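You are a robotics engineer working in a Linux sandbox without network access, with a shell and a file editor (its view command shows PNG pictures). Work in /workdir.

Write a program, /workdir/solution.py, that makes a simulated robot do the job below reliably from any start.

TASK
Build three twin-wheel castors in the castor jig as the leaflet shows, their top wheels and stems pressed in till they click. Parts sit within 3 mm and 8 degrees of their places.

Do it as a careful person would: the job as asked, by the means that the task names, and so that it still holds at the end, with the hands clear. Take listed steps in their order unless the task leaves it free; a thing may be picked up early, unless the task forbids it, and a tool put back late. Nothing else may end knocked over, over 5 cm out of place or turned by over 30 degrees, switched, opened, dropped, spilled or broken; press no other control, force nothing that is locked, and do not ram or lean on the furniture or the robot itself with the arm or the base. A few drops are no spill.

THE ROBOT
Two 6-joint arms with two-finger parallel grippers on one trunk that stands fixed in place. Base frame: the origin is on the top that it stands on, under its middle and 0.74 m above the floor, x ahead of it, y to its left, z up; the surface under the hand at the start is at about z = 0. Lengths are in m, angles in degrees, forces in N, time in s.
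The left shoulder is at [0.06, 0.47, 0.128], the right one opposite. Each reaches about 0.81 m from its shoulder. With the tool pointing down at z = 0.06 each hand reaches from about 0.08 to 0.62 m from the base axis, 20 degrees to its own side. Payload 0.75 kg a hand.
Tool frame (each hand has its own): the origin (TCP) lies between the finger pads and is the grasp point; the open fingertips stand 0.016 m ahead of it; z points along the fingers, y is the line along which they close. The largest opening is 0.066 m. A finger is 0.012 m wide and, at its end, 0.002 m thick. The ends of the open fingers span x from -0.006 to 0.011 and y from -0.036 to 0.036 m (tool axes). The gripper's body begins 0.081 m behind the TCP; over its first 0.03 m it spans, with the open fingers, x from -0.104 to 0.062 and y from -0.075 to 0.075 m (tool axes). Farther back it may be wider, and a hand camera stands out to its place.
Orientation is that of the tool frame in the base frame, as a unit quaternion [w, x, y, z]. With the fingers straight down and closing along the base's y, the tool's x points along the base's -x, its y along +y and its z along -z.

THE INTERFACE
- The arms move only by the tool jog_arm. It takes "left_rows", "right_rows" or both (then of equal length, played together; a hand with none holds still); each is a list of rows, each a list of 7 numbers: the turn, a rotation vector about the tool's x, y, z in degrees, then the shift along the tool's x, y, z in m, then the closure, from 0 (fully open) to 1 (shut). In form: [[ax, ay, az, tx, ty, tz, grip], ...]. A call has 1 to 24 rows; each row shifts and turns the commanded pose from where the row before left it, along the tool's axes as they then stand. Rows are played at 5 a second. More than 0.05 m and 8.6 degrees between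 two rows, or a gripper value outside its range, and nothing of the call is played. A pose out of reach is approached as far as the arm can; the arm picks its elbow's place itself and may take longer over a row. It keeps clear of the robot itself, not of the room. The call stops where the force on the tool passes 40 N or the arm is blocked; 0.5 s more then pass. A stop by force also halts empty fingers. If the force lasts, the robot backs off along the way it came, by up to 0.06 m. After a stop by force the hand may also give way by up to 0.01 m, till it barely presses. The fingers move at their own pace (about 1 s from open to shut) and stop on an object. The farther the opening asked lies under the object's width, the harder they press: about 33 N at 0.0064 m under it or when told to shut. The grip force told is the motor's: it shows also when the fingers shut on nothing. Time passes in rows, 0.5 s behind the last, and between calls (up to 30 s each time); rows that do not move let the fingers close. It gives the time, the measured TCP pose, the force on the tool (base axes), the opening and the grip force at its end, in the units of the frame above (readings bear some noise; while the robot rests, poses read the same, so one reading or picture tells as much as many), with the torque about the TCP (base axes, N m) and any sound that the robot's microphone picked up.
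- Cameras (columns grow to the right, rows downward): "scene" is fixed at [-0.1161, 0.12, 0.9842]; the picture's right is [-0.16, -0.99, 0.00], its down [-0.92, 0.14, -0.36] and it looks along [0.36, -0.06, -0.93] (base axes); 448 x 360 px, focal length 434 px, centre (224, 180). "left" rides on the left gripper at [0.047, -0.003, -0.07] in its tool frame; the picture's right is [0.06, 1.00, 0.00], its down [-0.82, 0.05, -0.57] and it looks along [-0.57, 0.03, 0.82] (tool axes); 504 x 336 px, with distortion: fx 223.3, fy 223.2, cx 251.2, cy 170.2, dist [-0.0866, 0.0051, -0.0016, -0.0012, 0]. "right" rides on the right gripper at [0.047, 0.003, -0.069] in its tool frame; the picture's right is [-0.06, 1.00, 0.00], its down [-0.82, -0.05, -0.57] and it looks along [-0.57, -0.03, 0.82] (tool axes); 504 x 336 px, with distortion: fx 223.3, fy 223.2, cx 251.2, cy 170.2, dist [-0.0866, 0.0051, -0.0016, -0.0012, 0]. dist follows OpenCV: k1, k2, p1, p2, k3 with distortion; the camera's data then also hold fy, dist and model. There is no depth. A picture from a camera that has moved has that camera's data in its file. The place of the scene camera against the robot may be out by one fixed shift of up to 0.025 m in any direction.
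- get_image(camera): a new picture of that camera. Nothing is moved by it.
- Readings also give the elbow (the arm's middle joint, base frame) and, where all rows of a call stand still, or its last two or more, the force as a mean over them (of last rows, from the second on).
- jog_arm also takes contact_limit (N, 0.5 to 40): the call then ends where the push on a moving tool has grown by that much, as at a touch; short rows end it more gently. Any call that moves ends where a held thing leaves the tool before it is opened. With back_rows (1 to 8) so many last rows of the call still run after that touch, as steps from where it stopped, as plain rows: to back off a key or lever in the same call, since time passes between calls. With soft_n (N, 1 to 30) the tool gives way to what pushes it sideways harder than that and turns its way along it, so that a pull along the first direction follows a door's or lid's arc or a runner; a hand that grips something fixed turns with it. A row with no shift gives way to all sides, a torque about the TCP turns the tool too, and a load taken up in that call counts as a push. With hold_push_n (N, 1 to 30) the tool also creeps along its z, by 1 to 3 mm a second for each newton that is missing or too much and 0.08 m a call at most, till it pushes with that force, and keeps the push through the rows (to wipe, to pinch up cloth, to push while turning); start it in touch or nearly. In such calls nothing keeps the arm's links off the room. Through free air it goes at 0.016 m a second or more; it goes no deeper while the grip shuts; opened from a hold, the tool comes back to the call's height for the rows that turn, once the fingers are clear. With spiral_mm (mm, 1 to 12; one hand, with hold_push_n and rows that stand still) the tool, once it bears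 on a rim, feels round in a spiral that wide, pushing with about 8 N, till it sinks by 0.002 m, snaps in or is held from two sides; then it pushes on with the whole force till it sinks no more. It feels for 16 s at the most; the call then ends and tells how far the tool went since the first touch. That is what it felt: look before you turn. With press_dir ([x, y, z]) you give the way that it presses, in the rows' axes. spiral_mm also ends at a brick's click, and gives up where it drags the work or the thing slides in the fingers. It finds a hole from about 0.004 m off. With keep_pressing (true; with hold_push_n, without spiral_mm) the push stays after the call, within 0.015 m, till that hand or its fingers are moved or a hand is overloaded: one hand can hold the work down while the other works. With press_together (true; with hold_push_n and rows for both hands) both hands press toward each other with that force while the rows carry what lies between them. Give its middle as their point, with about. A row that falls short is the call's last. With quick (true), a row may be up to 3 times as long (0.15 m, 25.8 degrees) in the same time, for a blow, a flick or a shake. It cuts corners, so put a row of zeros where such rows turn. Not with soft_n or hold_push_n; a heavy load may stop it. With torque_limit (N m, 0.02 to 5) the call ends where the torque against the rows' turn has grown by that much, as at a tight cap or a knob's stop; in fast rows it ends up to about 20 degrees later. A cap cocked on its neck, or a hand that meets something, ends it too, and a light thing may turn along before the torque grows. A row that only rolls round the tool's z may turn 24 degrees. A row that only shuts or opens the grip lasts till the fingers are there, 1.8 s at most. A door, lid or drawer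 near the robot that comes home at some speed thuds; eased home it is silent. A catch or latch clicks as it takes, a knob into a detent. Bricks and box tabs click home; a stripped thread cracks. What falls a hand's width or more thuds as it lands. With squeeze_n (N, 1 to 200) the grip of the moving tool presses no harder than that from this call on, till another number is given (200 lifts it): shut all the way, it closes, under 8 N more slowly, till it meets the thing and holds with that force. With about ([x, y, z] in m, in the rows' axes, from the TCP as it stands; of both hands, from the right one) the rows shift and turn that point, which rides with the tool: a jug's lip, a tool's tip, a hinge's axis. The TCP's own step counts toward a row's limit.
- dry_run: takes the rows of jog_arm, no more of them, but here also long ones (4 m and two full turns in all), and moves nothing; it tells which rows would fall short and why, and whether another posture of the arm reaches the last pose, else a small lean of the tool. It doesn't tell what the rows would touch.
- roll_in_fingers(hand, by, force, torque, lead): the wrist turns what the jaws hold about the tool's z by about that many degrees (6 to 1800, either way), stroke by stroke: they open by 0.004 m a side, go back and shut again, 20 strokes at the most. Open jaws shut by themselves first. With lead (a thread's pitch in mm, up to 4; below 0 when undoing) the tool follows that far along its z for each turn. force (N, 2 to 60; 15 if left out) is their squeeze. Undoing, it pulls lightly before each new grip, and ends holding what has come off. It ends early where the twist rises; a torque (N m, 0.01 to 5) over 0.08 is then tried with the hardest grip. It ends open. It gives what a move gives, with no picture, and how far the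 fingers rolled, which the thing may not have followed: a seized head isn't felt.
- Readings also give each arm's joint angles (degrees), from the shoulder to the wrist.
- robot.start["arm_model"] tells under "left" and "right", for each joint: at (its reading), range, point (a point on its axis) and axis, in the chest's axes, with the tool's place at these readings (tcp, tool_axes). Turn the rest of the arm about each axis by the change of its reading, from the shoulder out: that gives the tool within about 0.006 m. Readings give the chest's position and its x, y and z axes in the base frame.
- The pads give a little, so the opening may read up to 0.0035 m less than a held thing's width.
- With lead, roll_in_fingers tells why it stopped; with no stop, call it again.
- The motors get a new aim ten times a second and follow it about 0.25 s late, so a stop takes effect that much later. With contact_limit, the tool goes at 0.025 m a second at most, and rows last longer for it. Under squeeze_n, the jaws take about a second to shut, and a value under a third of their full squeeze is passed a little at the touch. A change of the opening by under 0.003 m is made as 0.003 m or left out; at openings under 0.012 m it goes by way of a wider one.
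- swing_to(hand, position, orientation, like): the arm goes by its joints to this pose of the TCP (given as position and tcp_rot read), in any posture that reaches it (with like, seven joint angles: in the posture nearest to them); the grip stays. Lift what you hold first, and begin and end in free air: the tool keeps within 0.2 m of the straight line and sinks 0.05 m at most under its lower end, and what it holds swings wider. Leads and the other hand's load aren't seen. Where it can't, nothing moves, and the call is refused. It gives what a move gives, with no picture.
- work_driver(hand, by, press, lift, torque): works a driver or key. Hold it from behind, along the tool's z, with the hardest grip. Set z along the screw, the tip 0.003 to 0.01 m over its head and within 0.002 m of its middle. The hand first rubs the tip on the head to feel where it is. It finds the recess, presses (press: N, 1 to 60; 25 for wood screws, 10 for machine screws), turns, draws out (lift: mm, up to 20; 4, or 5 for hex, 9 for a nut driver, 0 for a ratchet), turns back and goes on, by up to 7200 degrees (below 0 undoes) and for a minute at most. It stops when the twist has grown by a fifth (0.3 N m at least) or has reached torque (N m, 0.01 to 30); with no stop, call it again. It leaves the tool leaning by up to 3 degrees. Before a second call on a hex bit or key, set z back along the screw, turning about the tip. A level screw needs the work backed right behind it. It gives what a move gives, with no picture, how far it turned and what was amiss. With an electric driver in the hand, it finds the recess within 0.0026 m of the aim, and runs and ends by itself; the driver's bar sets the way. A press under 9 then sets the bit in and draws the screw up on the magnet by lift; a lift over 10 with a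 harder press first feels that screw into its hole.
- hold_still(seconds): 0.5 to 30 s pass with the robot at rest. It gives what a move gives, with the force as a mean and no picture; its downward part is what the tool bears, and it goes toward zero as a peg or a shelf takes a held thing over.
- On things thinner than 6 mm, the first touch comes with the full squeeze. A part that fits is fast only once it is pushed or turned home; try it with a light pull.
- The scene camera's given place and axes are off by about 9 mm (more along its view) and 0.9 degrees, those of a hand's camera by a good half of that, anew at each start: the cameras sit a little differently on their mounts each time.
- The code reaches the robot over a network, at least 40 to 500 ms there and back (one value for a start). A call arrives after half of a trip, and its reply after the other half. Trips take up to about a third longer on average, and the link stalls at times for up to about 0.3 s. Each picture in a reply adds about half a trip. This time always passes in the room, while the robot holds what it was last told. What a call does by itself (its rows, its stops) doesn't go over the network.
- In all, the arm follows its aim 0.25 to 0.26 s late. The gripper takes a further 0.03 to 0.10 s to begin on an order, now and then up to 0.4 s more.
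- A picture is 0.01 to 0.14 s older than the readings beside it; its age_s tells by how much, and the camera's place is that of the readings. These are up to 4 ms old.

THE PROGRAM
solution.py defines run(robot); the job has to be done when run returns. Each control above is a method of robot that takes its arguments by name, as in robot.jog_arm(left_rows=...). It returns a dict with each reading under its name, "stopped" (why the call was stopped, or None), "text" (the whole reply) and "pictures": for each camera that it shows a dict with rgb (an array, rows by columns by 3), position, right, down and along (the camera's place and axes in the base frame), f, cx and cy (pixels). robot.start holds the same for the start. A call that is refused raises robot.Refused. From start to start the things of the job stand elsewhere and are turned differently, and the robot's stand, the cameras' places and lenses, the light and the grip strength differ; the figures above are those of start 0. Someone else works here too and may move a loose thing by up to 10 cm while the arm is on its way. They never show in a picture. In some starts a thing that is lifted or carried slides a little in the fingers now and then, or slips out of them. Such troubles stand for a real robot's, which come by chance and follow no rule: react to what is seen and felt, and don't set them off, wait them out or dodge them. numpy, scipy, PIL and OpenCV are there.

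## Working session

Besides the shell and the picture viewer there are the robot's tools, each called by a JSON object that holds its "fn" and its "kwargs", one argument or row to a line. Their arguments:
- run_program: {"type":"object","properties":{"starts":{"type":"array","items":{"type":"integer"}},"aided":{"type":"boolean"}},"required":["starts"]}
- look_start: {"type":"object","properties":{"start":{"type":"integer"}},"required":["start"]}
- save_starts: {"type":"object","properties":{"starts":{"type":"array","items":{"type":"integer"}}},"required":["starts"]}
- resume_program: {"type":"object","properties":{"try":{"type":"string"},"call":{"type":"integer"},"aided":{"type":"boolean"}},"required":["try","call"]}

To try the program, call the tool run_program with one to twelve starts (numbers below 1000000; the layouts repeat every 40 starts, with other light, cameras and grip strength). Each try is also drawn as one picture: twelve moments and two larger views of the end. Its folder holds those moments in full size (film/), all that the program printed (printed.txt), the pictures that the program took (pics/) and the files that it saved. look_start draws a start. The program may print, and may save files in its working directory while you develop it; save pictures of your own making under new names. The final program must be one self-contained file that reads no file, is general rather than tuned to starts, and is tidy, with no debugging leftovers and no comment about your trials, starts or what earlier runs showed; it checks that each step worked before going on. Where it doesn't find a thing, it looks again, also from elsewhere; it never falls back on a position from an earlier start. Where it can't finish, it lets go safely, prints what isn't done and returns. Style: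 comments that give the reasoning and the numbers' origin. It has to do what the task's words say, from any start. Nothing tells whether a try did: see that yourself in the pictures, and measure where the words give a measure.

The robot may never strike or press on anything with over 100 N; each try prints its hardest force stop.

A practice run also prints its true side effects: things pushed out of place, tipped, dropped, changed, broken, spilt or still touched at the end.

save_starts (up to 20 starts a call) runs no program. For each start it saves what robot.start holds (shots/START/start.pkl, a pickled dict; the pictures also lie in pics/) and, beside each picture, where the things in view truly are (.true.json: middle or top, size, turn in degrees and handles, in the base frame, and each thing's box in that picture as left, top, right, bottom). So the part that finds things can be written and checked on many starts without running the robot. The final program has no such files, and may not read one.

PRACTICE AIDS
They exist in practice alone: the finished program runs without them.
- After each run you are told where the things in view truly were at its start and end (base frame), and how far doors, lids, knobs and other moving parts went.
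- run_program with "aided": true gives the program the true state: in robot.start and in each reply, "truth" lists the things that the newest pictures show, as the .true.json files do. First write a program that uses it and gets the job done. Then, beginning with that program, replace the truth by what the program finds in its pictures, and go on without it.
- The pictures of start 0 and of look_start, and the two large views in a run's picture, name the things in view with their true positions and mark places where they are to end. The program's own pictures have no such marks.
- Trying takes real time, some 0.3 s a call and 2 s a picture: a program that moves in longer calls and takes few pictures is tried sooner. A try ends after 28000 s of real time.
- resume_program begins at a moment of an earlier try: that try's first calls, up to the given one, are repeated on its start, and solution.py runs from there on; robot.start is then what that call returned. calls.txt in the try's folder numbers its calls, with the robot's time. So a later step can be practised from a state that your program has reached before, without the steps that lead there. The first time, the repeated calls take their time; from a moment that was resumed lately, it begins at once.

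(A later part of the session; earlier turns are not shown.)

```bash
cd /workdir && cat src/d_view.py src/e_filter.py src/f_kinematics.py
```

```text
# ---------------------------------------------------------------------------------------------
# Pictures
# ---------------------------------------------------------------------------------------------

def widened(mask, pixels):
    """A mask grown by so many pixels, or shrunk if they are negative."""
    disc = cv2.getStructuringElement(cv2.MORPH_ELLIPSE, (2 * abs(pixels) + 1,) * 2)
    return (cv2.dilate if pixels > 0 else cv2.erode)(mask.astype(np.uint8), disc) > 0


def centroid(mask):
    moments = cv2.moments(mask.astype(np.uint8))
    return np.array([moments["m10"], moments["m01"]]) / max(moments["m00"], 1)


class View:
    """A picture with its lens. Points are given in the camera's frame (right, down, along)."""

    def __init__(self, picture):
        self.size = np.array(picture["rgb"].shape[1::-1])
        self.focal = np.array([picture["f"], picture["fy"]])
        self.centre = np.array([picture["cx"], picture["cy"]])
        self.distortion = np.array(picture["dist"], float)
        self.rgb = self.balanced(np.asarray(picture["rgb"], np.float32))
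        red, green, blue = cv2.GaussianBlur(self.rgb, (0, 0), .6).transpose(2, 0, 1)
        self.materials = np.select([blue > 1.4 * red + 10, blue < .68 * green - 8,
                                    (blue > .75 * red) & (green < 88), blue > .78 * red, red < 40],
                                   [BLUE, BRASS, DARK, PALE, DARK], WOOD).astype(np.uint8)

    @staticmethod
    def balanced(rgb):
        """Takes out the light's and the camera's cast by bringing the table's wood to one colour."""
        sample = rgb[::3, ::3].reshape(-1, 3)
        red, _, blue = sample.T
        wood = sample[(blue < .75 * red) & (blue > .3 * red) & (red > 60)]
        return rgb * np.float32([160, 126, 93] / np.median(wood, axis=0)) if len(wood) > 100 else rgb

    def pixels(self, points):
        k1, k2, p1, p2, k3 = self.distortion
        flat = points[..., :2] / np.maximum(points[..., 2:], 1e-4)
        x, y = flat[..., 0], flat[..., 1]
        r2 = np.minimum(x * x + y * y, 4)  # beyond the picture's corners the polynomial means nothing
        radial = 1 + r2 * (k1 + r2 * (k2 + r2 * k3))
        skew = np.stack([2 * p1 * x * y + p2 * (r2 + 2 * x * x), p1 * (r2 + 2 * y * y) + 2 * p2 * x * y], -1)
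        return (flat * radial[..., None] + skew * (r2 < 4)[..., None]) * self.focal + self.centre

    def rays(self, pixels):
        rays = np.concatenate([(pixels - self.centre) / self.focal, np.ones_like(pixels[..., :1])], -1)
        for _ in range(12):
            rays[..., :2] += (pixels - self.pixels(rays)) / self.focal
        return rays

    def contains(self, pixels, margin):
        return ((pixels > margin) & (pixels < self.size - 1 - margin)).all(-1)

    def silhouette(self, shape, placed, grow=0):
        """The pixels that a shape covers when it stands at `placed`, widened by `grow` pixels."""
        mask = np.zeros(self.materials.shape, np.uint8)
        for corners in shape.corners:
            corners = apply(placed, corners)
            corners = corners[corners[:, 2] > .003]
            if len(corners) > 2:  # straight edges bend in the picture, so each is drawn in pieces
                hull = corners[cv2.convexHull(np.float32(corners[:, :2] / corners[:, 2:]), returnPoints=False)[:, 0]]
                pieces = np.linspace(hull, np.roll(hull, -1, axis=0), 8, endpoint=False, axis=1).reshape(-1, 3)
                cv2.fillPoly(mask, [np.int32(self.pixels(pieces).clip(-4000, 4000) * 16)], 1, shift=4)
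        return widened(mask, grow)

    def colours(self, pixels):
        pixels = pixels.astype(np.float32)
        return cv2.remap(self.rgb, pixels[..., 0], pixels[..., 1], cv2.INTER_LINEAR, borderMode=cv2.BORDER_REPLICATE)

    def find_edges(self, pixels, normals, kinds, reach):
        """How far along each normal the nearest strong edge of its kind lies (px), and its strength."""
        steps = np.arange(-reach - 2.5, reach + 2.6, .5)
        across = pixels[:, None] + steps[:, None] * normals[:, None]
        along = normals[:, None, ::-1] * [1, -1]
        red, green, blue = sum(self.colours(across + side * along) for side in (-1, 0, 1)).transpose(2, 0, 1) / 3
        # For each kind a mix of colours that rises outwards. Light and shade hardly change it on one side of the edge.
        mixes = [red - .5 * blue, 1.5 * blue - .9 * green, .6 * abs(red - .9 * blue) + .4 * green, red - 1.65 * blue, -blue, green]
        slope = gaussian_filter1d(np.choose(kinds[:, None], mixes), 1.3, axis=1, order=1) * 2
        slope[kinds == EITHER] = abs(slope[kinds == EITHER])
        before, here, after, steps = slope[:, 4:-6], slope[:, 5:-5], slope[:, 6:-4], steps[5:-5]
        score = here * (here >= before) * (here > after) * np.exp(-.7 * (steps / reach) ** 2)
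        best = np.arange(len(pixels)), score.argmax(1)
        bend = np.minimum(before[best] - 2 * here[best] + after[best], -1e-6)
        offset = steps[best[1]] + np.clip(.25 * (before[best] - after[best]) / bend, -.5, .5)
        return offset, np.where(score[best] > 0, here[best], 0)


class Fit:
    """Lays a shape's edges on those in a picture, from a guessed pose with a known covariance.

    `blockers` are (shape, pose) of what may hide it. Edges under the height `doubtful_below` count only
    against wood, for on steel they run into their own mirror image. Afterwards `support` is the share
    of the outline that has an edge under it, `length` how much outline could be seen (px), and
    `information` and `pull` are the normal equations for the change of the guess.
    """

    def __init__(self, view, shape, guess, covariance, blockers, start=None, doubtful_below=-np.inf):
        self.view, self.shape, self.blockers, self.doubtful_below = view, shape, blockers, doubtful_below
        self.placed = guess if start is None else start
        self.change = change_between(guess, self.placed)
        self.support = self.length = self.surprise = self.detail = 0
        self.information, self.pull = np.zeros((6, 6)), np.zeros(6)
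        reach, fine_rounds = None, 0
        while fine_rounds < 3:
            pixels, normals, kinds, slopes, lengths = self.edges(fine=reach is not None and reach < 4)
            if len(pixels) < 6:
                self.support = self.length = 0
                return
            if reach is None:
                reach = np.clip(2.5 * np.sqrt(np.percentile(((slopes @ covariance) * slopes).sum(1), 90)), 2.5, 25)
            offsets, strengths = view.find_edges(pixels, normals, kinds, reach)
            sure = kinds != EITHER
            # Points nearer together than 4 px tell the same; an edge under 7 grey levels a pixel may be grain.
            weights = np.minimum(1, lengths / 4) * strengths ** 2 / (strengths ** 2 + 7 ** 2) * np.where(sure, 1, .3)
            self.weigh(slopes, offsets, weights / (1 + (offsets * 3.5 / reach) ** 2), sure)
            solved = np.linalg.solve(np.eye(6) + self.information @ covariance, self.pull)
            self.change = covariance @ solved
            self.placed, self.surprise = changed(guess, self.change), self.change @ solved
            self.length = lengths[sure].sum()
            met = abs(offsets) < 1 + .25 * MM * np.linalg.norm(slopes[:, :3], axis=1)
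            self.support = lengths[sure & met & (strengths > 3)].sum() / (self.length + 1e-9)
            self.detail = strengths[~sure & met].sum() / (np.count_nonzero(~sure) + 1)
            reach = max(2, .6 * reach)
            fine_rounds += reach == 2

    def merit(self):
        return self.support - self.surprise / 100

    def edges(self, fine):
        """The edge points in sight: pixel, outward normal, kind, motion along the normal with the pose, length."""
        rotation = self.placed[:3, :3]
        points, tangents, outward, kinds, lengths = self.shape.edges_seen_from(inverse(self.placed)[:3, 3])
        seen = apply(self.placed, points)
        keep = np.flatnonzero((kinds >= 0) & (fine | (kinds != EITHER)) & (seen[:, 2] > .01)
                              & self.view.contains(self.view.pixels(seen), 4))
        for shape, placed, margin in [(self.shape, self.placed, -.2 * MM)] + [(*b, 1.2 * MM) for b in self.blockers]:
            back = inverse(placed)
            keep = keep[~shape.hides(back[:3, 3], apply(back, seen[keep]), margin)]
        pixels = self.view.pixels(seen[keep])
        motion = np.stack([(self.view.pixels(seen[keep] + 1e-6 * axis) - pixels) / 1e-6 for axis in rotation.T], -1)
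        along, out = (np.einsum("nij,nj->ni", motion, vectors[keep]) for vectors in (tangents, outward))
        normals = unit(along[:, ::-1] * [1, -1])
        normals *= np.sign((normals * out).sum(1))[:, None]
        slopes = np.einsum("ni,nij->nj", normals, motion)
        columns, rows = np.rint(pixels + 4 * normals).astype(int).T
        clear = (points[keep, 2] > self.doubtful_below) | (self.view.materials[rows, columns] == WOOD)
        return [column[clear] for column in (pixels, normals, kinds[keep], np.c_[slopes, np.cross(points[keep], slopes)],
                                             np.linalg.norm(along, axis=1) * lengths[keep])]

    def weigh(self, slopes, offsets, weights, sure):
        """Neighbouring points err alike, so all count as 30 at the most. Blur and an error of size move
        the whole outline in or out; that is a seventh unknown, which is eliminated here."""
        scale = np.linalg.norm(slopes[:, :3], axis=1)  # px per m
        weights = weights / (1 + weights.sum() / 30) / (.3 ** 2 + (.1 * MM * scale) ** 2)
        rows = np.c_[slopes, offsets + slopes @ self.change, sure]
        normal = rows.T @ (rows * weights[:, None])
        normal[7, 7] += 1 / (.25 ** 2 + (.08 * MM * scale.mean()) ** 2)
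        normal -= np.outer(normal[7], normal[7]) / normal[7, 7]
        self.information, self.pull = normal[:6, :6], normal[:6, 6]


# ---------------------------------------------------------------------------------------------
# One Kalman filter holds all that is unknown: the errors of both arms and the poses of the things.
# ---------------------------------------------------------------------------------------------

def spread(shift_mm, turn_degrees):
    """The six standard deviations of a pose."""
    return np.r_[np.broadcast_to(shift_mm, 3) * MM, np.broadcast_to(turn_degrees, 3) * DEG]


def covariance_of(deviations, axes=np.eye(3)):
    """The covariance of a pose whose deviations are given along other axes (the columns of `axes`)."""
    factor = np.kron(np.eye(2), axes) * deviations
    return factor @ factor.T


class Unknown:
    """A vector or a pose, with its rows in the filter's covariance."""

    def __init__(self, value, rows):
        self.value, self.rows = value, rows
        self.block = np.ix_(rows, rows)

    def moved(self, change):
        return changed(self.value, change) if self.value.ndim == 2 else self.value + change


class Filter:
    def __init__(self):
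        self.unknowns = []
        self.covariance = np.zeros((0, 0))

    def add(self, value, covariance):
        unknown = Unknown(np.array(value, float), len(self.covariance) + np.arange(len(covariance)))
        self.unknowns.append(unknown)
        self.covariance = np.pad(self.covariance, (0, len(covariance)))
        self.loosen(unknown, covariance)
        return unknown

    def loosen(self, unknown, covariance):
        self.covariance[unknown.block] += covariance

    def fade(self, unknown, kept, covariance):
        """Forgets all but a share of an unknown whose mean is zero and whose covariance is given."""
        unknown.value = unknown.value * kept
        self.covariance[unknown.rows] *= kept
        self.covariance[:, unknown.rows] *= kept
        self.loosen(unknown, covariance * (1 - kept ** 2))

    def linearised(self, function, unknowns):
        """A pose that depends on some unknowns, and its Jacobian."""
        value, jacobian = function(), np.zeros((6, len(self.covariance)))
        for unknown in unknowns:
            kept = unknown.value
            for row, step in zip(unknown.rows, np.eye(len(unknown.rows)) * 1e-6):
                unknown.value = unknown.moved(step)
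                jacobian[:, row] = change_between(value, function()) / 1e-6
                unknown.value = kept
        return value, jacobian

    def redefine(self, unknown, function, unknowns):
        unknown.value, jacobian = self.linearised(function, unknowns)
        self.covariance[unknown.rows] = jacobian @ self.covariance
        self.covariance[:, unknown.rows] = self.covariance @ jacobian.T

    def adjust(self, measurements):
        """Works in poses that lie too far from the belief for one linear step: all at once, by Gauss and Newton.

        Each is (function, measured value, covariance). One that contradicts the others counts for less.
        """
        starts, change = [unknown.value for unknown in self.unknowns], np.zeros(len(self.covariance))
        for tolerated in (np.inf, np.inf, 300, 100, 30, 30):
            information, pull = 0, 0
            for function, measured, covariance in measurements:
                value, jacobian = self.linearised(function, self.unknowns)
                miss, weight = change_between(value, measured), np.linalg.inv(covariance)
                weight /= 1 + miss @ weight @ miss / tolerated
                information += jacobian.T @ weight @ jacobian
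                pull += jacobian.T @ weight @ (miss + jacobian @ change)
            left = self.covariance @ np.linalg.inv(np.eye(len(change)) + information @ self.covariance)
            change = left @ pull
            for unknown, start in zip(self.unknowns, starts):
                unknown.value = start
                unknown.value = unknown.moved(change[unknown.rows])
        self.covariance = (left + left.T) / 2

    def update(self, jacobian, information, pull):
        cross = self.covariance @ jacobian.T
        gain = cross @ np.linalg.inv(np.eye(6) + information @ jacobian @ cross)
        change = gain @ pull
        for unknown in self.unknowns:
            unknown.value = unknown.moved(change[unknown.rows])
        left = self.covariance - gain @ information @ cross.T
        # A twentieth of each correction stays in doubt, for what the linearisation has missed.
        self.covariance = (left + left.T) / 2 + np.diag((change / 20) ** 2)


# ---------------------------------------------------------------------------------------------
# An arm: waist, shoulder, elbow, forearm roll, wrist pitch and wrist roll, all zero when it is
# stretched along x. The sizes and ranges are those of robot.start["arm_model"].
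# ---------------------------------------------------------------------------------------------

LINKS = np.array([.3059, .3, .1997])
JOINT_RANGE = np.array([[-150, -170, 33, -70, 22, -160], [150, -13, 158, 70, 120, 160]]) * DEG  # with a margin
DOWN = np.diag([-1., 1, -1])
TIPS = np.array([3.2, 0, 16]) * MM  # midway between the fingertips, in the tool's axes
PADS = TIPS - 6 * MM * Z            # where they bear on a part


def chain(joints, links=LINKS):
    """The elbow's and the wrist's place and the tool's pose, from the shoulder."""
    upper = turn(Z * joints[0]) @ turn(Y * joints[1])
    fore = upper @ turn(Y * joints[2])
    tool = fore @ turn(X * joints[3]) @ turn(Y * (joints[4] + np.pi / 2)) @ turn(Z * joints[5])
    elbow = links[0] * upper[:, 0]
    wrist = elbow + links[1] * fore[:, 0]
    return elbow, wrist, pose(wrist + links[2] * tool[:, 2], tool)


def solve_chain(tool, links=LINKS):
    """The joints, elbow up, for a pose given from the shoulder; NaN where it is out of reach."""
    wrist = tool[:3, 3] - links[2] * tool[:3, 2]
    span = np.linalg.norm(wrist)
    bend = (span ** 2 - links[0] ** 2 - links[1] ** 2) / (2 * links[0] * links[1])
    if abs(bend) > 1:
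        return np.full(6, np.nan)
    waist, elbow = heading(wrist), np.arccos(bend)
    shoulder = -np.arcsin(wrist[2] / span) - np.arctan2(links[1] * np.sin(elbow), links[0] + links[1] * bend)
    hand = (turn(Z * waist) @ turn(Y * (shoulder + elbow))).T @ tool[:3, :3]
    return np.array([waist, shoulder, elbow, np.arctan2(hand[1, 2], -hand[2, 2]),
                     np.arccos(np.clip(hand[0, 2], -1, 1)), np.arctan2(hand[0, 1], -hand[0, 0])])


def weight_levers(joints):
    """How hard the arm's own weight turns each joint, about 1 where the limb behind it is level."""
    fore = joints[1] + joints[2]
    hand_out = np.cos(fore) * np.cos(joints[4]) - np.sin(fore) * np.cos(joints[3]) * np.sin(joints[4])
    hand_aside = np.sin(joints[3]) * np.sin(joints[4])
    return np.array([0, np.cos(joints[1]) + .5 * np.cos(fore) + .15 * hand_out, np.cos(fore) + .3 * hand_out,
                     -hand_aside * np.cos(fore), hand_out, 0])


class ArmModel:
    """Where an arm's fingers and camera truly are, given what its motors read."""

    WOBBLE = covariance_of(spread(.4, .12))  # what the errors below leave unexplained; it changes with the posture

    def __init__(self, side, belief):
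        self.side, self.belief = side, belief
        self.sign = 1 if side == "left" else -1
        self.shoulder = np.array([.06, .47 * self.sign, .128])
        self.joints, self.opening, self.finger_looks = np.zeros(6), FULL_OPENING, 0
        self.offsets = belief.add(np.zeros(6), np.diag(np.array([1, 1, 1, 3, 3, 4]) * DEG) ** 2)
        self.sag = belief.add(np.zeros(6), np.eye(6) * (.5 * DEG) ** 2)
        self.links = belief.add(LINKS, np.eye(3) * (.7 * MM) ** 2)
        self.base = belief.add(pose(self.shoulder), covariance_of(spread([5, 3, 3], .2)))
        self.hand = belief.add(pose(), covariance_of(spread(.6, .4)))
        self.wobble = belief.add(np.zeros(6), self.WOBBLE)
        axes = turn(-Z * 3.44 * DEG * self.sign) @ turn(-Y * 35.1 * DEG) @ turn(Z * 90 * DEG)  # as the task gives them
        self.mount = belief.add(pose([.047, -.003 * self.sign, -.07], axes), covariance_of(spread([4, 4, 8], .7)))
        self.unknowns = [self.offsets, self.sag, self.links, self.base, self.hand, self.wobble, self.mount]

    def read(self, reply):
        w, *vector = reply[self.side + "_tcp_rot"]
        self.reading = pose(reply[self.side + "_position"], Rotation.from_quat([*vector, w]).as_matrix())
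        self.opening = reply[self.side + "_grip_width"]
        self.stand_at(solve_chain(shifted(self.reading, -self.shoulder)))

    def stand_at(self, joints):
        if np.isfinite(joints).all():
            self.belief.fade(self.wobble, np.exp(-np.linalg.norm(joints - self.joints)), self.WOBBLE)
            self.joints = joints

    def tool(self, joints=None):
        joints = self.joints if joints is None else joints
        true_joints = joints + self.offsets.value + self.sag.value * weight_levers(joints)
        return changed(self.base.value @ chain(true_joints, self.links.value)[2] @ self.hand.value, self.wobble.value)

    def camera(self, joints=None):
        return self.tool(joints) @ self.mount.value

    def joints_for(self, tool):
        """What the motors read when the tool truly has this pose; NaN where it is out of reach."""
        flange = inverse(self.base.value) @ tool @ inverse(changed(self.hand.value, self.wobble.value))
        joints = unbent = solve_chain(flange, self.links.value) - self.offsets.value
        for _ in range(2):
            joints = unbent - self.sag.value * weight_levers(joints)
        return joints

    def reaches(self, tool, leeway=0):
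        joints = self.joints_for(tool)
        return bool((joints > JOINT_RANGE[0] - leeway).all() and (joints < JOINT_RANGE[1] + leeway).all())

    def finger(self, side):
        """A finger's pose in the camera's frame."""
        return inverse(self.mount.value) @ pose(Y * side * self.opening / 2)
```

```bash
cd /workdir && cat src/g_world.py
```

```text
# ---------------------------------------------------------------------------------------------
# What stands where
# ---------------------------------------------------------------------------------------------

CELL = 3 * MM
TABLE_GRID = np.stack(np.meshgrid(np.arange(-.15, .8, CELL), np.arange(-.75, .75, CELL), [5 * MM], indexing="ij"), -1)[:, :, 0]


class Thing:
    """`local` is its pose on its `carrier`: the table (None), an ArmModel or another Thing."""

    def __init__(self, kind, local):
        self.kind, self.local, self.carrier, self.grasp = kind, local, None, None
        self.evidence = 0  # that a wheel has a pin, or that a stem points the way it is taken to
        self.doubtful = True  # it wants a close look before it is taken
        self.askew = False  # it wants setting down and taking anew before it is fitted

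    def pose(self):
        if self.carrier is None:
            return self.local.value
        return (self.carrier.pose() if isinstance(self.carrier, Thing) else self.carrier.tool()) @ self.local.value

    def middle(self):
        return apply(self.pose(), self.kind.middle)

    @property
    def unknowns(self):
        return [self.local] + (self.carrier.unknowns if self.carrier else [])

    @property
    def loose(self):
        return self.carrier is None and bool(self.kind.rests)

    def slack(self):
        """How it may have moved unnoticed: between two flat fingers, on the table, or by its play in the jig."""
        if isinstance(self.carrier, ArmModel):  # it slides under its weight, and swings about the pads
            back = inverse(self.local.value)
            down, axis = back[:3, :3] @ (self.carrier.tool()[2, :3] * [1, 0, 1]), back[:3, 1]
            moves = np.array([np.r_[down, 0 * down] * 4 * MM, np.r_[np.cross(apply(back, PADS), axis), axis] * 3 * DEG])
            return moves.T @ moves + covariance_of(spread(.25, .5))
        if self.loose:
            return on_table(self.pose(), 3, 8)
        return covariance_of(spread(1.9, 5)) if self.kind is SNAP_WHEEL else on_table(self.pose(), 1, 2)  # it shows a castor's tilt


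def on_table(frame, shift_mm, turn_degrees):
    """The covariance of a pose that may only slide and turn on the table."""
    return covariance_of(spread([shift_mm, shift_mm, .15], [.15, .15, turn_degrees]), frame[:3, :3].T)


def trial_shifts(covariance):
    """Where to start a fit from, for a place so uncertain that the nearest edges may be the wrong ones."""
    variances, axes = np.linalg.eigh(covariance[:3, :3])
    return [0 * X] + [axis * factor * variance ** .5 for variance, axis in zip(variances, axes.T)
                      for factor in (-2, -1, 1, 2) if variance > (2 * MM) ** 2]


def best_match(paleness, pale_boxes, wood_boxes):
    """Where a pattern of pale and wooden boxes (x0, x1, y0, y1 in mm) fits the table's map best.

    The score is 2 for a perfect match and 0 on an even ground. Jig and leaflet face the robot, more or less.
    """
    half = 80
    cells = np.stack(np.meshgrid(*[np.arange(-half, half + 1) * CELL / MM] * 2, [0], indexing="ij"), -1)[:, :, 0]
    matches = []
    for angle in np.arange(-30, 31, 3) * DEG:
        x, y, _ = np.moveaxis(cells @ turn(Z * angle), -1, 0)
        pattern = 0
        for sign, boxes in ((1, pale_boxes), (-1, wood_boxes)):
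            for x0, x1, y0, y1 in boxes:
                inside = (x > x0) & (x < x1) & (y > y0) & (y < y1)
                pattern = pattern + sign * inside / inside.sum() / len(boxes)
        scores = cv2.filter2D(paleness, -1, np.float32(pattern), borderType=cv2.BORDER_CONSTANT)
        cell = np.unravel_index(scores.argmax(), scores.shape)
        matches.append((scores[cell], pose(TABLE_GRID[cell] * [1, 1, 0], turn(Z * angle))))
    return max(matches, key=lambda match: match[0])


class World:
    def __init__(self):
        self.belief = Filter()
        self.things = []
        self.jig = self.leaflet = self.examined = None
        self.furniture = robot_furniture()
        self.lost_at = []  # where parts have gone missing
        self.paleness = np.zeros(TABLE_GRID.shape[:2], np.float32)  # 1 pale, -1 wood, 0 other or not seen yet

    def add(self, kind, frame, covariance):
        self.things.append(Thing(kind, self.belief.add(frame, covariance)))
        return self.things[-1]

    def calibrate(self, sightings):
        """Finds the jig's place and the arms' errors from (Look, Fit of the jig), then takes those pictures in."""
        look, fit = sightings[-1]
        rough = look.camera() @ fit.placed
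        self.jig = self.add(JIG, pose(rough[:3, 3] * [1, 1, 0], turn(Z * heading(rough[:3, 0]))),
                            covariance_of(spread([50, 50, 0], [0, 0, 15])))
        self.belief.adjust([(lambda look=look: look.placed(self.jig), fit.placed,
                             np.linalg.inv(fit.information + np.eye(6)) + covariance_of(spread(1, .3))) for look, fit in sightings])
        for look, _ in sightings:
            look.chart()
        for look, _ in sightings:
            present = look.arm.joints
            look.arm.stand_at(look.joints)
            look.take_in()
            look.arm.stand_at(present)

    def find_leaflet(self):
        """The wall behind the table is pale too, so wood has to show before the leaflet and at both its ends."""
        score, frame = best_match(self.paleness, [(5, 40, -200, 200)], [(-35, -8, -200, 200), (0, 15, -260, -222), (0, 15, 222, 260)])
        if score > 1.75:
            self.leaflet = self.add(LEAFLET, frame, covariance_of(spread([6, 12, 1], [.2, 1, 2])))

    def amid_table(self, place):
        return self.paleness[np.linalg.norm((TABLE_GRID - place)[..., :2], axis=2) < .07].sum() * CELL ** 2 < -.6 * np.pi * .07 ** 2

    def add_cradle(self, stem):
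        cradle = self.add(CRADLE, inverse(IN_RACK), np.zeros((6, 6)))
        cradle.carrier = stem
        self.hand_to(cradle, None, 0)

    def loose(self, kind):
        return [thing for thing in self.things if thing.kind is kind and thing.loose]

    def lose(self, thing):
        if thing in self.things:
            self.things.remove(thing)
            self.lost_at.append(thing.middle())

    def hand_to(self, thing, carrier, covariance):
        """From now on the thing rides with another carrier; the change may have moved it by `covariance`."""
        anchor = Thing(None, Unknown(pose(), []))
        anchor.carrier = carrier
        self.belief.redefine(thing.local, lambda: inverse(anchor.pose()) @ thing.pose(), thing.unknowns + anchor.unknowns)
        self.belief.loosen(thing.local, covariance)
        thing.carrier = carrier

    def reverse(self, thing):
        self.belief.redefine(thing.local, lambda: thing.local.value @ thing.kind.end_for_end, [thing.local])

    def square_in_fingers(self, thing, meant):
        """Shutting fingers bring a part to their middle and lay its sides flat on their own."""
        def offset():
            local = thing.local.value
            return pose(local[:3, 3] - meant[:3, 3], local[:3, :3] @ meant[:3, :3].T)

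        self.belief.loosen(thing.local, covariance_of(spread([0, 2, 0], [3, 0, 3]), thing.local.value[:3, :3].T))
        value, jacobian = self.belief.linearised(offset, [thing.local])
        information = np.diag(1 / spread([np.inf, .3, np.inf], [.7, np.inf, 1.5]) ** 2)
        self.belief.update(jacobian, information, information @ change_between(value, pose()))

    def seat(self, thing, carrier, local, covariance):
        self.belief.redefine(thing.local, lambda: local, [])
        self.belief.loosen(thing.local, covariance)
        thing.carrier = carrier


class Look:
    """One picture from a hand's camera, worked into the world. `measured` lists the things it has shown."""

    def __init__(self, world, arm, picture):
        self.world, self.belief, self.arm, self.view = world, world.belief, arm, View(picture)
        if arm.opening > FULL_OPENING - .3 * MM and arm.finger_looks < 4:
            self.measure_fingers()
        self.fingers = [(shape, arm.finger(side)) for side, shape in FINGERS.items()]
        self.behind_fingers = np.any([self.view.silhouette(*finger, 2) for finger in self.fingers], axis=0)
        self.joints, self.measured = arm.joints, []

    def take_in(self):
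        if self.world.leaflet is None:
            self.chart()
            self.world.find_leaflet()
        for thing in list(self.world.things):
            if thing.kind is not CRADLE and thing is not self.world.examined:
                self.follow(thing)
        self.chart()
        if self.world.examined is None:
            self.discover()

    def chart(self):
        paleness = self.table_map()
        self.world.paleness = np.where(paleness != 0, paleness, self.world.paleness)

    def camera(self):
        return self.arm.camera(self.joints)

    def placed(self, thing):
        return inverse(self.camera()) @ thing.pose()

    def blockers(self, kind, placed, itself=None):
        """The fingers, and the things that lie in about the same direction as one that stands at `placed`."""
        def cone(other_kind, other_placed):
            middle = apply(other_placed, other_kind.middle)
            ratio = other_kind.radius / np.linalg.norm(middle)
            return unit(middle), np.arcsin(ratio) if ratio < 1 else np.pi

        found, back, (axis, width) = list(self.fingers), inverse(self.camera()), cone(kind, placed)
        for other in self.world.things:
            other_placed = back @ other.pose()
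            other_axis, other_width = cone(other.kind, other_placed)
            if other is not itself and np.arccos(np.clip(axis @ other_axis, -1, 1)) < width + other_width + .05:
                found.append((other.kind.shape, other_placed))
        return found

    def fit(self, thing, slack=0, start=None):
        guess, jacobian = self.belief.linearised(lambda: self.placed(thing), set(thing.unknowns + self.arm.unknowns))
        covariance = jacobian @ self.belief.covariance @ jacobian.T + slack
        doubtful = 13 * MM if thing.carrier and thing.kind is not STEM else -np.inf  # the upper rims lie just above this
        at_hand = thing.carrier or np.linalg.norm(thing.middle() - apply(self.arm.tool(), PADS)) < 15 * MM
        shape = thing.kind.when_held if at_hand else thing.kind.shape
        return Fit(self.view, shape, guess, covariance, self.blockers(thing.kind, guess, thing), start, doubtful), jacobian

    def accept(self, thing, fit, jacobian):
        trust = .02 if thing.kind is LEAFLET else 1  # its shape is only roughly known
        self.belief.update(jacobian, trust * fit.information, trust * fit.pull)
        self.measured.append(thing)
        if thing.loose and thing.kind.colour == BLUE:
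            thing.evidence += self.pin_evidence(fit.placed)
            thing.kind = AXLE_WHEEL if thing.evidence > 0 else SNAP_WHEEL
        if fit.shape is STEM.shape:
            self.check_direction(thing, fit)

    def check_direction(self, stem, fit):
        """A stem's outline is much the same either way round, but its collar is off the middle."""
        other = Fit(self.view, STEM.shape, fit.placed @ STEM.end_for_end, on_table(stem.pose(), 1, 2), fit.blockers)
        stem.evidence += (fit.detail - other.detail) / fit.placed[2, 3] ** 2
        if stem.evidence < 0:
            self.world.reverse(stem)
            stem.evidence *= -1

    def follow(self, thing):
        """Measures a known thing. If it isn't quite where it was, it may have slid; if bare wood shows, it's gone."""
        if thing.kind.rests and not self.view.contains(self.view.pixels(apply(self.placed(thing), thing.kind.middle)), 0):
            return
        fit, jacobian = self.fit(thing)
        if fit.length < 15:
            return
        if thing.kind.rests and (fit.support < .8 or fit.surprise > 12):
            slack = thing.slack()
            second = max((self.fit(thing, slack, self.placed(thing) @ pose(shift))[0] for shift in trial_shifts(slack)), key=Fit.merit)
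            if second.support > .7 and second.merit() > fit.merit() + .08:
                self.belief.loosen(thing.local, slack)
                fit = second
        if fit.support > .55 and fit.surprise < 40:
            self.accept(thing, fit, jacobian)
        elif thing.loose and self.share(WOOD, thing.kind, self.placed(thing)) > .75:
            self.world.lose(thing)

    def share(self, material, kind, placed):
        """How much of a thing's silhouette shows a material."""
        covered = self.view.materials[self.view.silhouette(kind.shape, placed)]
        return (covered == material).sum() / (len(covered) + 5)

    def pin_evidence(self, placed):
        """Above zero where a pin shows over a wheel's middle: a streak whose colour differs from that on both its sides.

        A pin's differs by 0.5 or more (as a logarithm), a bare wheel's by about 0.1.
        """
        aside = unit(np.cross(Z, inverse(placed)[:3, 3]))
        points = np.linspace(18, 41, 12)[:, None, None] * Z + np.array([-6.5, -2, 0, 2, 6.5])[:, None] * aside
        pixels = self.view.pixels(apply(placed, points * MM))
        if not self.view.contains(pixels, 0).all() or self.behind_fingers[tuple(np.rint(pixels).astype(int).T[::-1])].any():
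            return 0
        colours = np.log(self.view.colours(pixels) + 10)
        contrast = np.linalg.norm(colours[:, 1:4, None] - colours[:, None, ::4], axis=-1).min(2).max(1).mean()
        return np.clip(contrast - .3, -.2, .2) / placed[2, 3] ** 2

    def table_map(self):
        """Jig and leaflet count as table once they are known."""
        seen = apply(inverse(self.camera()), TABLE_GRID)
        pixels = np.float32(self.view.pixels(seen))
        paleness = np.float32(self.view.materials == PALE) - (self.view.materials == WOOD)
        for thing in filter(None, (self.world.jig, self.world.leaflet)):
            paleness[self.view.silhouette(thing.kind.shape, self.placed(thing), 2)] = -1
        paleness = cv2.remap(paleness * ~self.behind_fingers, pixels[..., 0], pixels[..., 1], cv2.INTER_NEAREST)
        return paleness * ((seen[..., 2] > .02) & (np.linalg.norm(seen, axis=2) < 2.2 * self.camera()[2, 3]))

    def measure_fingers(self):
        """The open fingers' edges tell how the camera sits on its mount."""
        guess, jacobian = self.belief.linearised(lambda: inverse(self.arm.mount.value), [self.arm.mount])
        covariance = jacobian @ self.belief.covariance @ jacobian.T
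        fit = max((Fit(self.view, OPEN_FINGERS, guess, covariance, [], guess @ pose(shift)) for shift in trial_shifts(covariance)),
                  key=Fit.merit)
        if fit.merit() > .6:
            self.belief.update(jacobian, fit.information, fit.pull)
            self.arm.finger_looks += 1

    def find_jig(self):
        """The jig's Fit or None, found without trusting the arm's readings, which may be off by several degrees."""
        score, frame = best_match(self.table_map(), [(-47, 37, -135, 135)],
                                  [(-75, -55, -140, 140), (45, 65, -140, 140), (-50, 40, -170, -148), (-50, 40, 148, 170)])
        rough = Fit(self.view, JIG.shape, inverse(self.camera()) @ frame, covariance_of(spread(15, 5)), self.fingers)
        fit = Fit(self.view, JIG.shape, rough.placed, covariance_of(spread(3, 2)), self.fingers)
        return fit if score > 1.1 and fit.support > .85 and fit.length > 200 else None

    def patches(self, kind, itself=None):
        """The patches that may be parts of a kind, by their colour, size and place, and that no other thing accounts for."""
        hidden, eye = self.behind_fingers.copy(), self.camera()[:3, 3]
        for thing in self.world.things:
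            if thing is not itself and thing.kind is not CRADLE and (thing.kind is not JIG or kind is STEM):  # both are steel
                hidden |= self.view.silhouette(thing.kind.shape, self.placed(thing), 2)
        _, labels, stats, _ = cv2.connectedComponentsWithStats(np.uint8((self.view.materials == kind.colour) & ~hidden))
        patches = [Patch(self, kind, labels == label, hidden, itself)
                   for label in 1 + np.flatnonzero(stats[1:, cv2.CC_STAT_AREA] > 25)]
        return [patch for patch in patches if .45 < patch.size / kind.radius < 2.5 and np.linalg.norm(patch.place - eye) < 1.9 * eye[2]
                and self.world.amid_table(patch.place) and self.world.furniture.distances(patch.place[None]) > -3 * MM]

    def discover(self):
        """Tries the parts' shapes, as they are laid out, on each patch that has the table all round it."""
        for kind in (SNAP_WHEEL, BUSH, YOKE, STEM):
            for patch in self.patches(kind):
                if patch.borders_on(WOOD) > .45 and patch.borders_on(kind.colour) < .3:
                    self.try_patch(kind, patch)

    def try_patch(self, kind, patch):
        height, guesses, trials = apply(kind.laid_out, kind.middle)[2], [], []
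        place = patch.under(patch.mask, height)
        for angle in np.arange(0, 360, 15) * DEG if kind in (YOKE, STEM) else [0]:
            frame = kind.placed(place, turn(Z * angle) @ kind.laid_out[:3, :3])
            guesses.append(shifted(frame, place - patch.under(patch.silhouette(frame), height)))
        for frame in sorted(guesses, key=patch.overlap)[-3:]:
            fit = patch.fit(frame, on_table(frame, 3, 8) + covariance_of(spread(.5, .3)))
            overlap = patch.overlap(self.camera() @ fit.placed)
            if fit.support > .7 and fit.length > 20 and overlap > .5:
                trials.append((fit.support + overlap, frame, fit.placed))
        if trials:
            _, frame, placed = max(trials, key=lambda trial: trial[0])
            thing = self.world.add(kind, frame, on_table(frame, 6, 15))
            self.accept(thing, *self.fit(thing, start=placed))


class Patch:
    """Pixels of a kind's colour in one Look. `hidden` marks where the rest of the part could not show."""

    def __init__(self, look, kind, mask, hidden, itself):
        self.look, self.view, self.camera = look, look.view, look.camera()
        self.kind, self.hidden, self.itself = kind, hidden, itself
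        hull = cv2.convexHull(cv2.findNonZero(np.uint8(mask)))
        self.mask = mask if kind is YOKE else (cv2.fillConvexPoly(np.uint8(mask), hull, 1) > 0) & ~hidden
        self.place = self.under(self.mask, 10 * MM)
        self.size = self.mask.sum() ** .5 * apply(inverse(self.camera), self.place)[2] / self.view.focal[0]

    def ray(self, mask):
        return unit(self.camera[:3, :3] @ self.view.rays(centroid(mask)))

    def under(self, mask, height):
        ray = self.ray(mask)
        return self.camera[:3, 3] + ray * (height - self.camera[2, 3]) / min(ray[2], -.05)

    def borders_on(self, material):
        border = self.view.materials[widened(self.mask, 4) & ~widened(self.mask, 1)]
        return (border == material).sum() / (len(border) + 1)

    def silhouette(self, frame):
        return self.view.silhouette(self.kind.shape, inverse(self.camera) @ frame)

    def overlap(self, frame):
        shown = self.silhouette(frame)
        return (shown & self.mask).sum() / ((shown | self.mask).sum() - .8 * (shown & self.hidden).sum())

    def fit(self, frame, covariance):
        guess = inverse(self.camera) @ frame
        return Fit(self.view, self.kind.shape, guess, covariance, self.look.blockers(self.kind, guess, self.itself))


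def free_pose(thing, looks):
    """A part's pose from several sides, whichever way up it lies and on whatever; None if no pose explains them."""
    kind, patches = thing.kind, []
    for look in looks:
        near = [patch for patch in look.patches(kind, thing)
                if np.linalg.norm(np.cross(patch.ray(patch.mask), thing.middle() - patch.camera[:3, 3])) < .035]
        patches += sorted(near, key=lambda patch: patch.size)[-1:]
    if not patches:
        return None
    # The point nearest to all lines of sight, held a little by the believed place in case they are parallel.
    pulls = [(np.eye(3) - np.outer(*[patch.ray(patch.mask)] * 2), patch.camera[:3, 3]) for patch in patches]
    pulls.append((np.eye(3) / 30, thing.middle()))
    middle = np.linalg.solve(sum(weight for weight, _ in pulls), sum(weight @ point for weight, point in pulls))

    def overlap(frame):
        return np.mean([patch.overlap(frame) for patch in patches])

    def refined(frame, covariance):
        fits = [patch.fit(frame, covariance) for patch in patches]
        information, pull = np.linalg.inv(covariance), 0
        for fit in fits:  # each camera's own place is uncertain by about 0.6 mm
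            damping = np.linalg.inv(np.eye(6) + fit.information @ covariance_of(spread(.6, 0)))
            information, pull = information + damping @ fit.information, pull + damping @ fit.pull
        frame = changed(frame, np.linalg.solve(information, pull))
        return np.mean([fit.merit() + fit.detail / 100 for fit in fits]) + overlap(frame) / 2, frame

    frames = sorted((kind.placed(place, rotation) for place in (middle, thing.middle()) for rotation in kind.attitudes()), key=overlap)
    for count, deviations in ((80, spread(4, 12)), (20, spread(1.5, 5)), (6, spread(.8, 2))):
        merits, frames = zip(*sorted((refined(frame, covariance_of(deviations)) for frame in [*frames[-count:], thing.pose()]),
                                     key=lambda trial: trial[0]))
    frame = frames[-1] @ kind.end_for_end if kind is BUSH and frames[-1][2, 2] < 0 else frames[-1]
    return frame if merits[-1] > .85 else None
```

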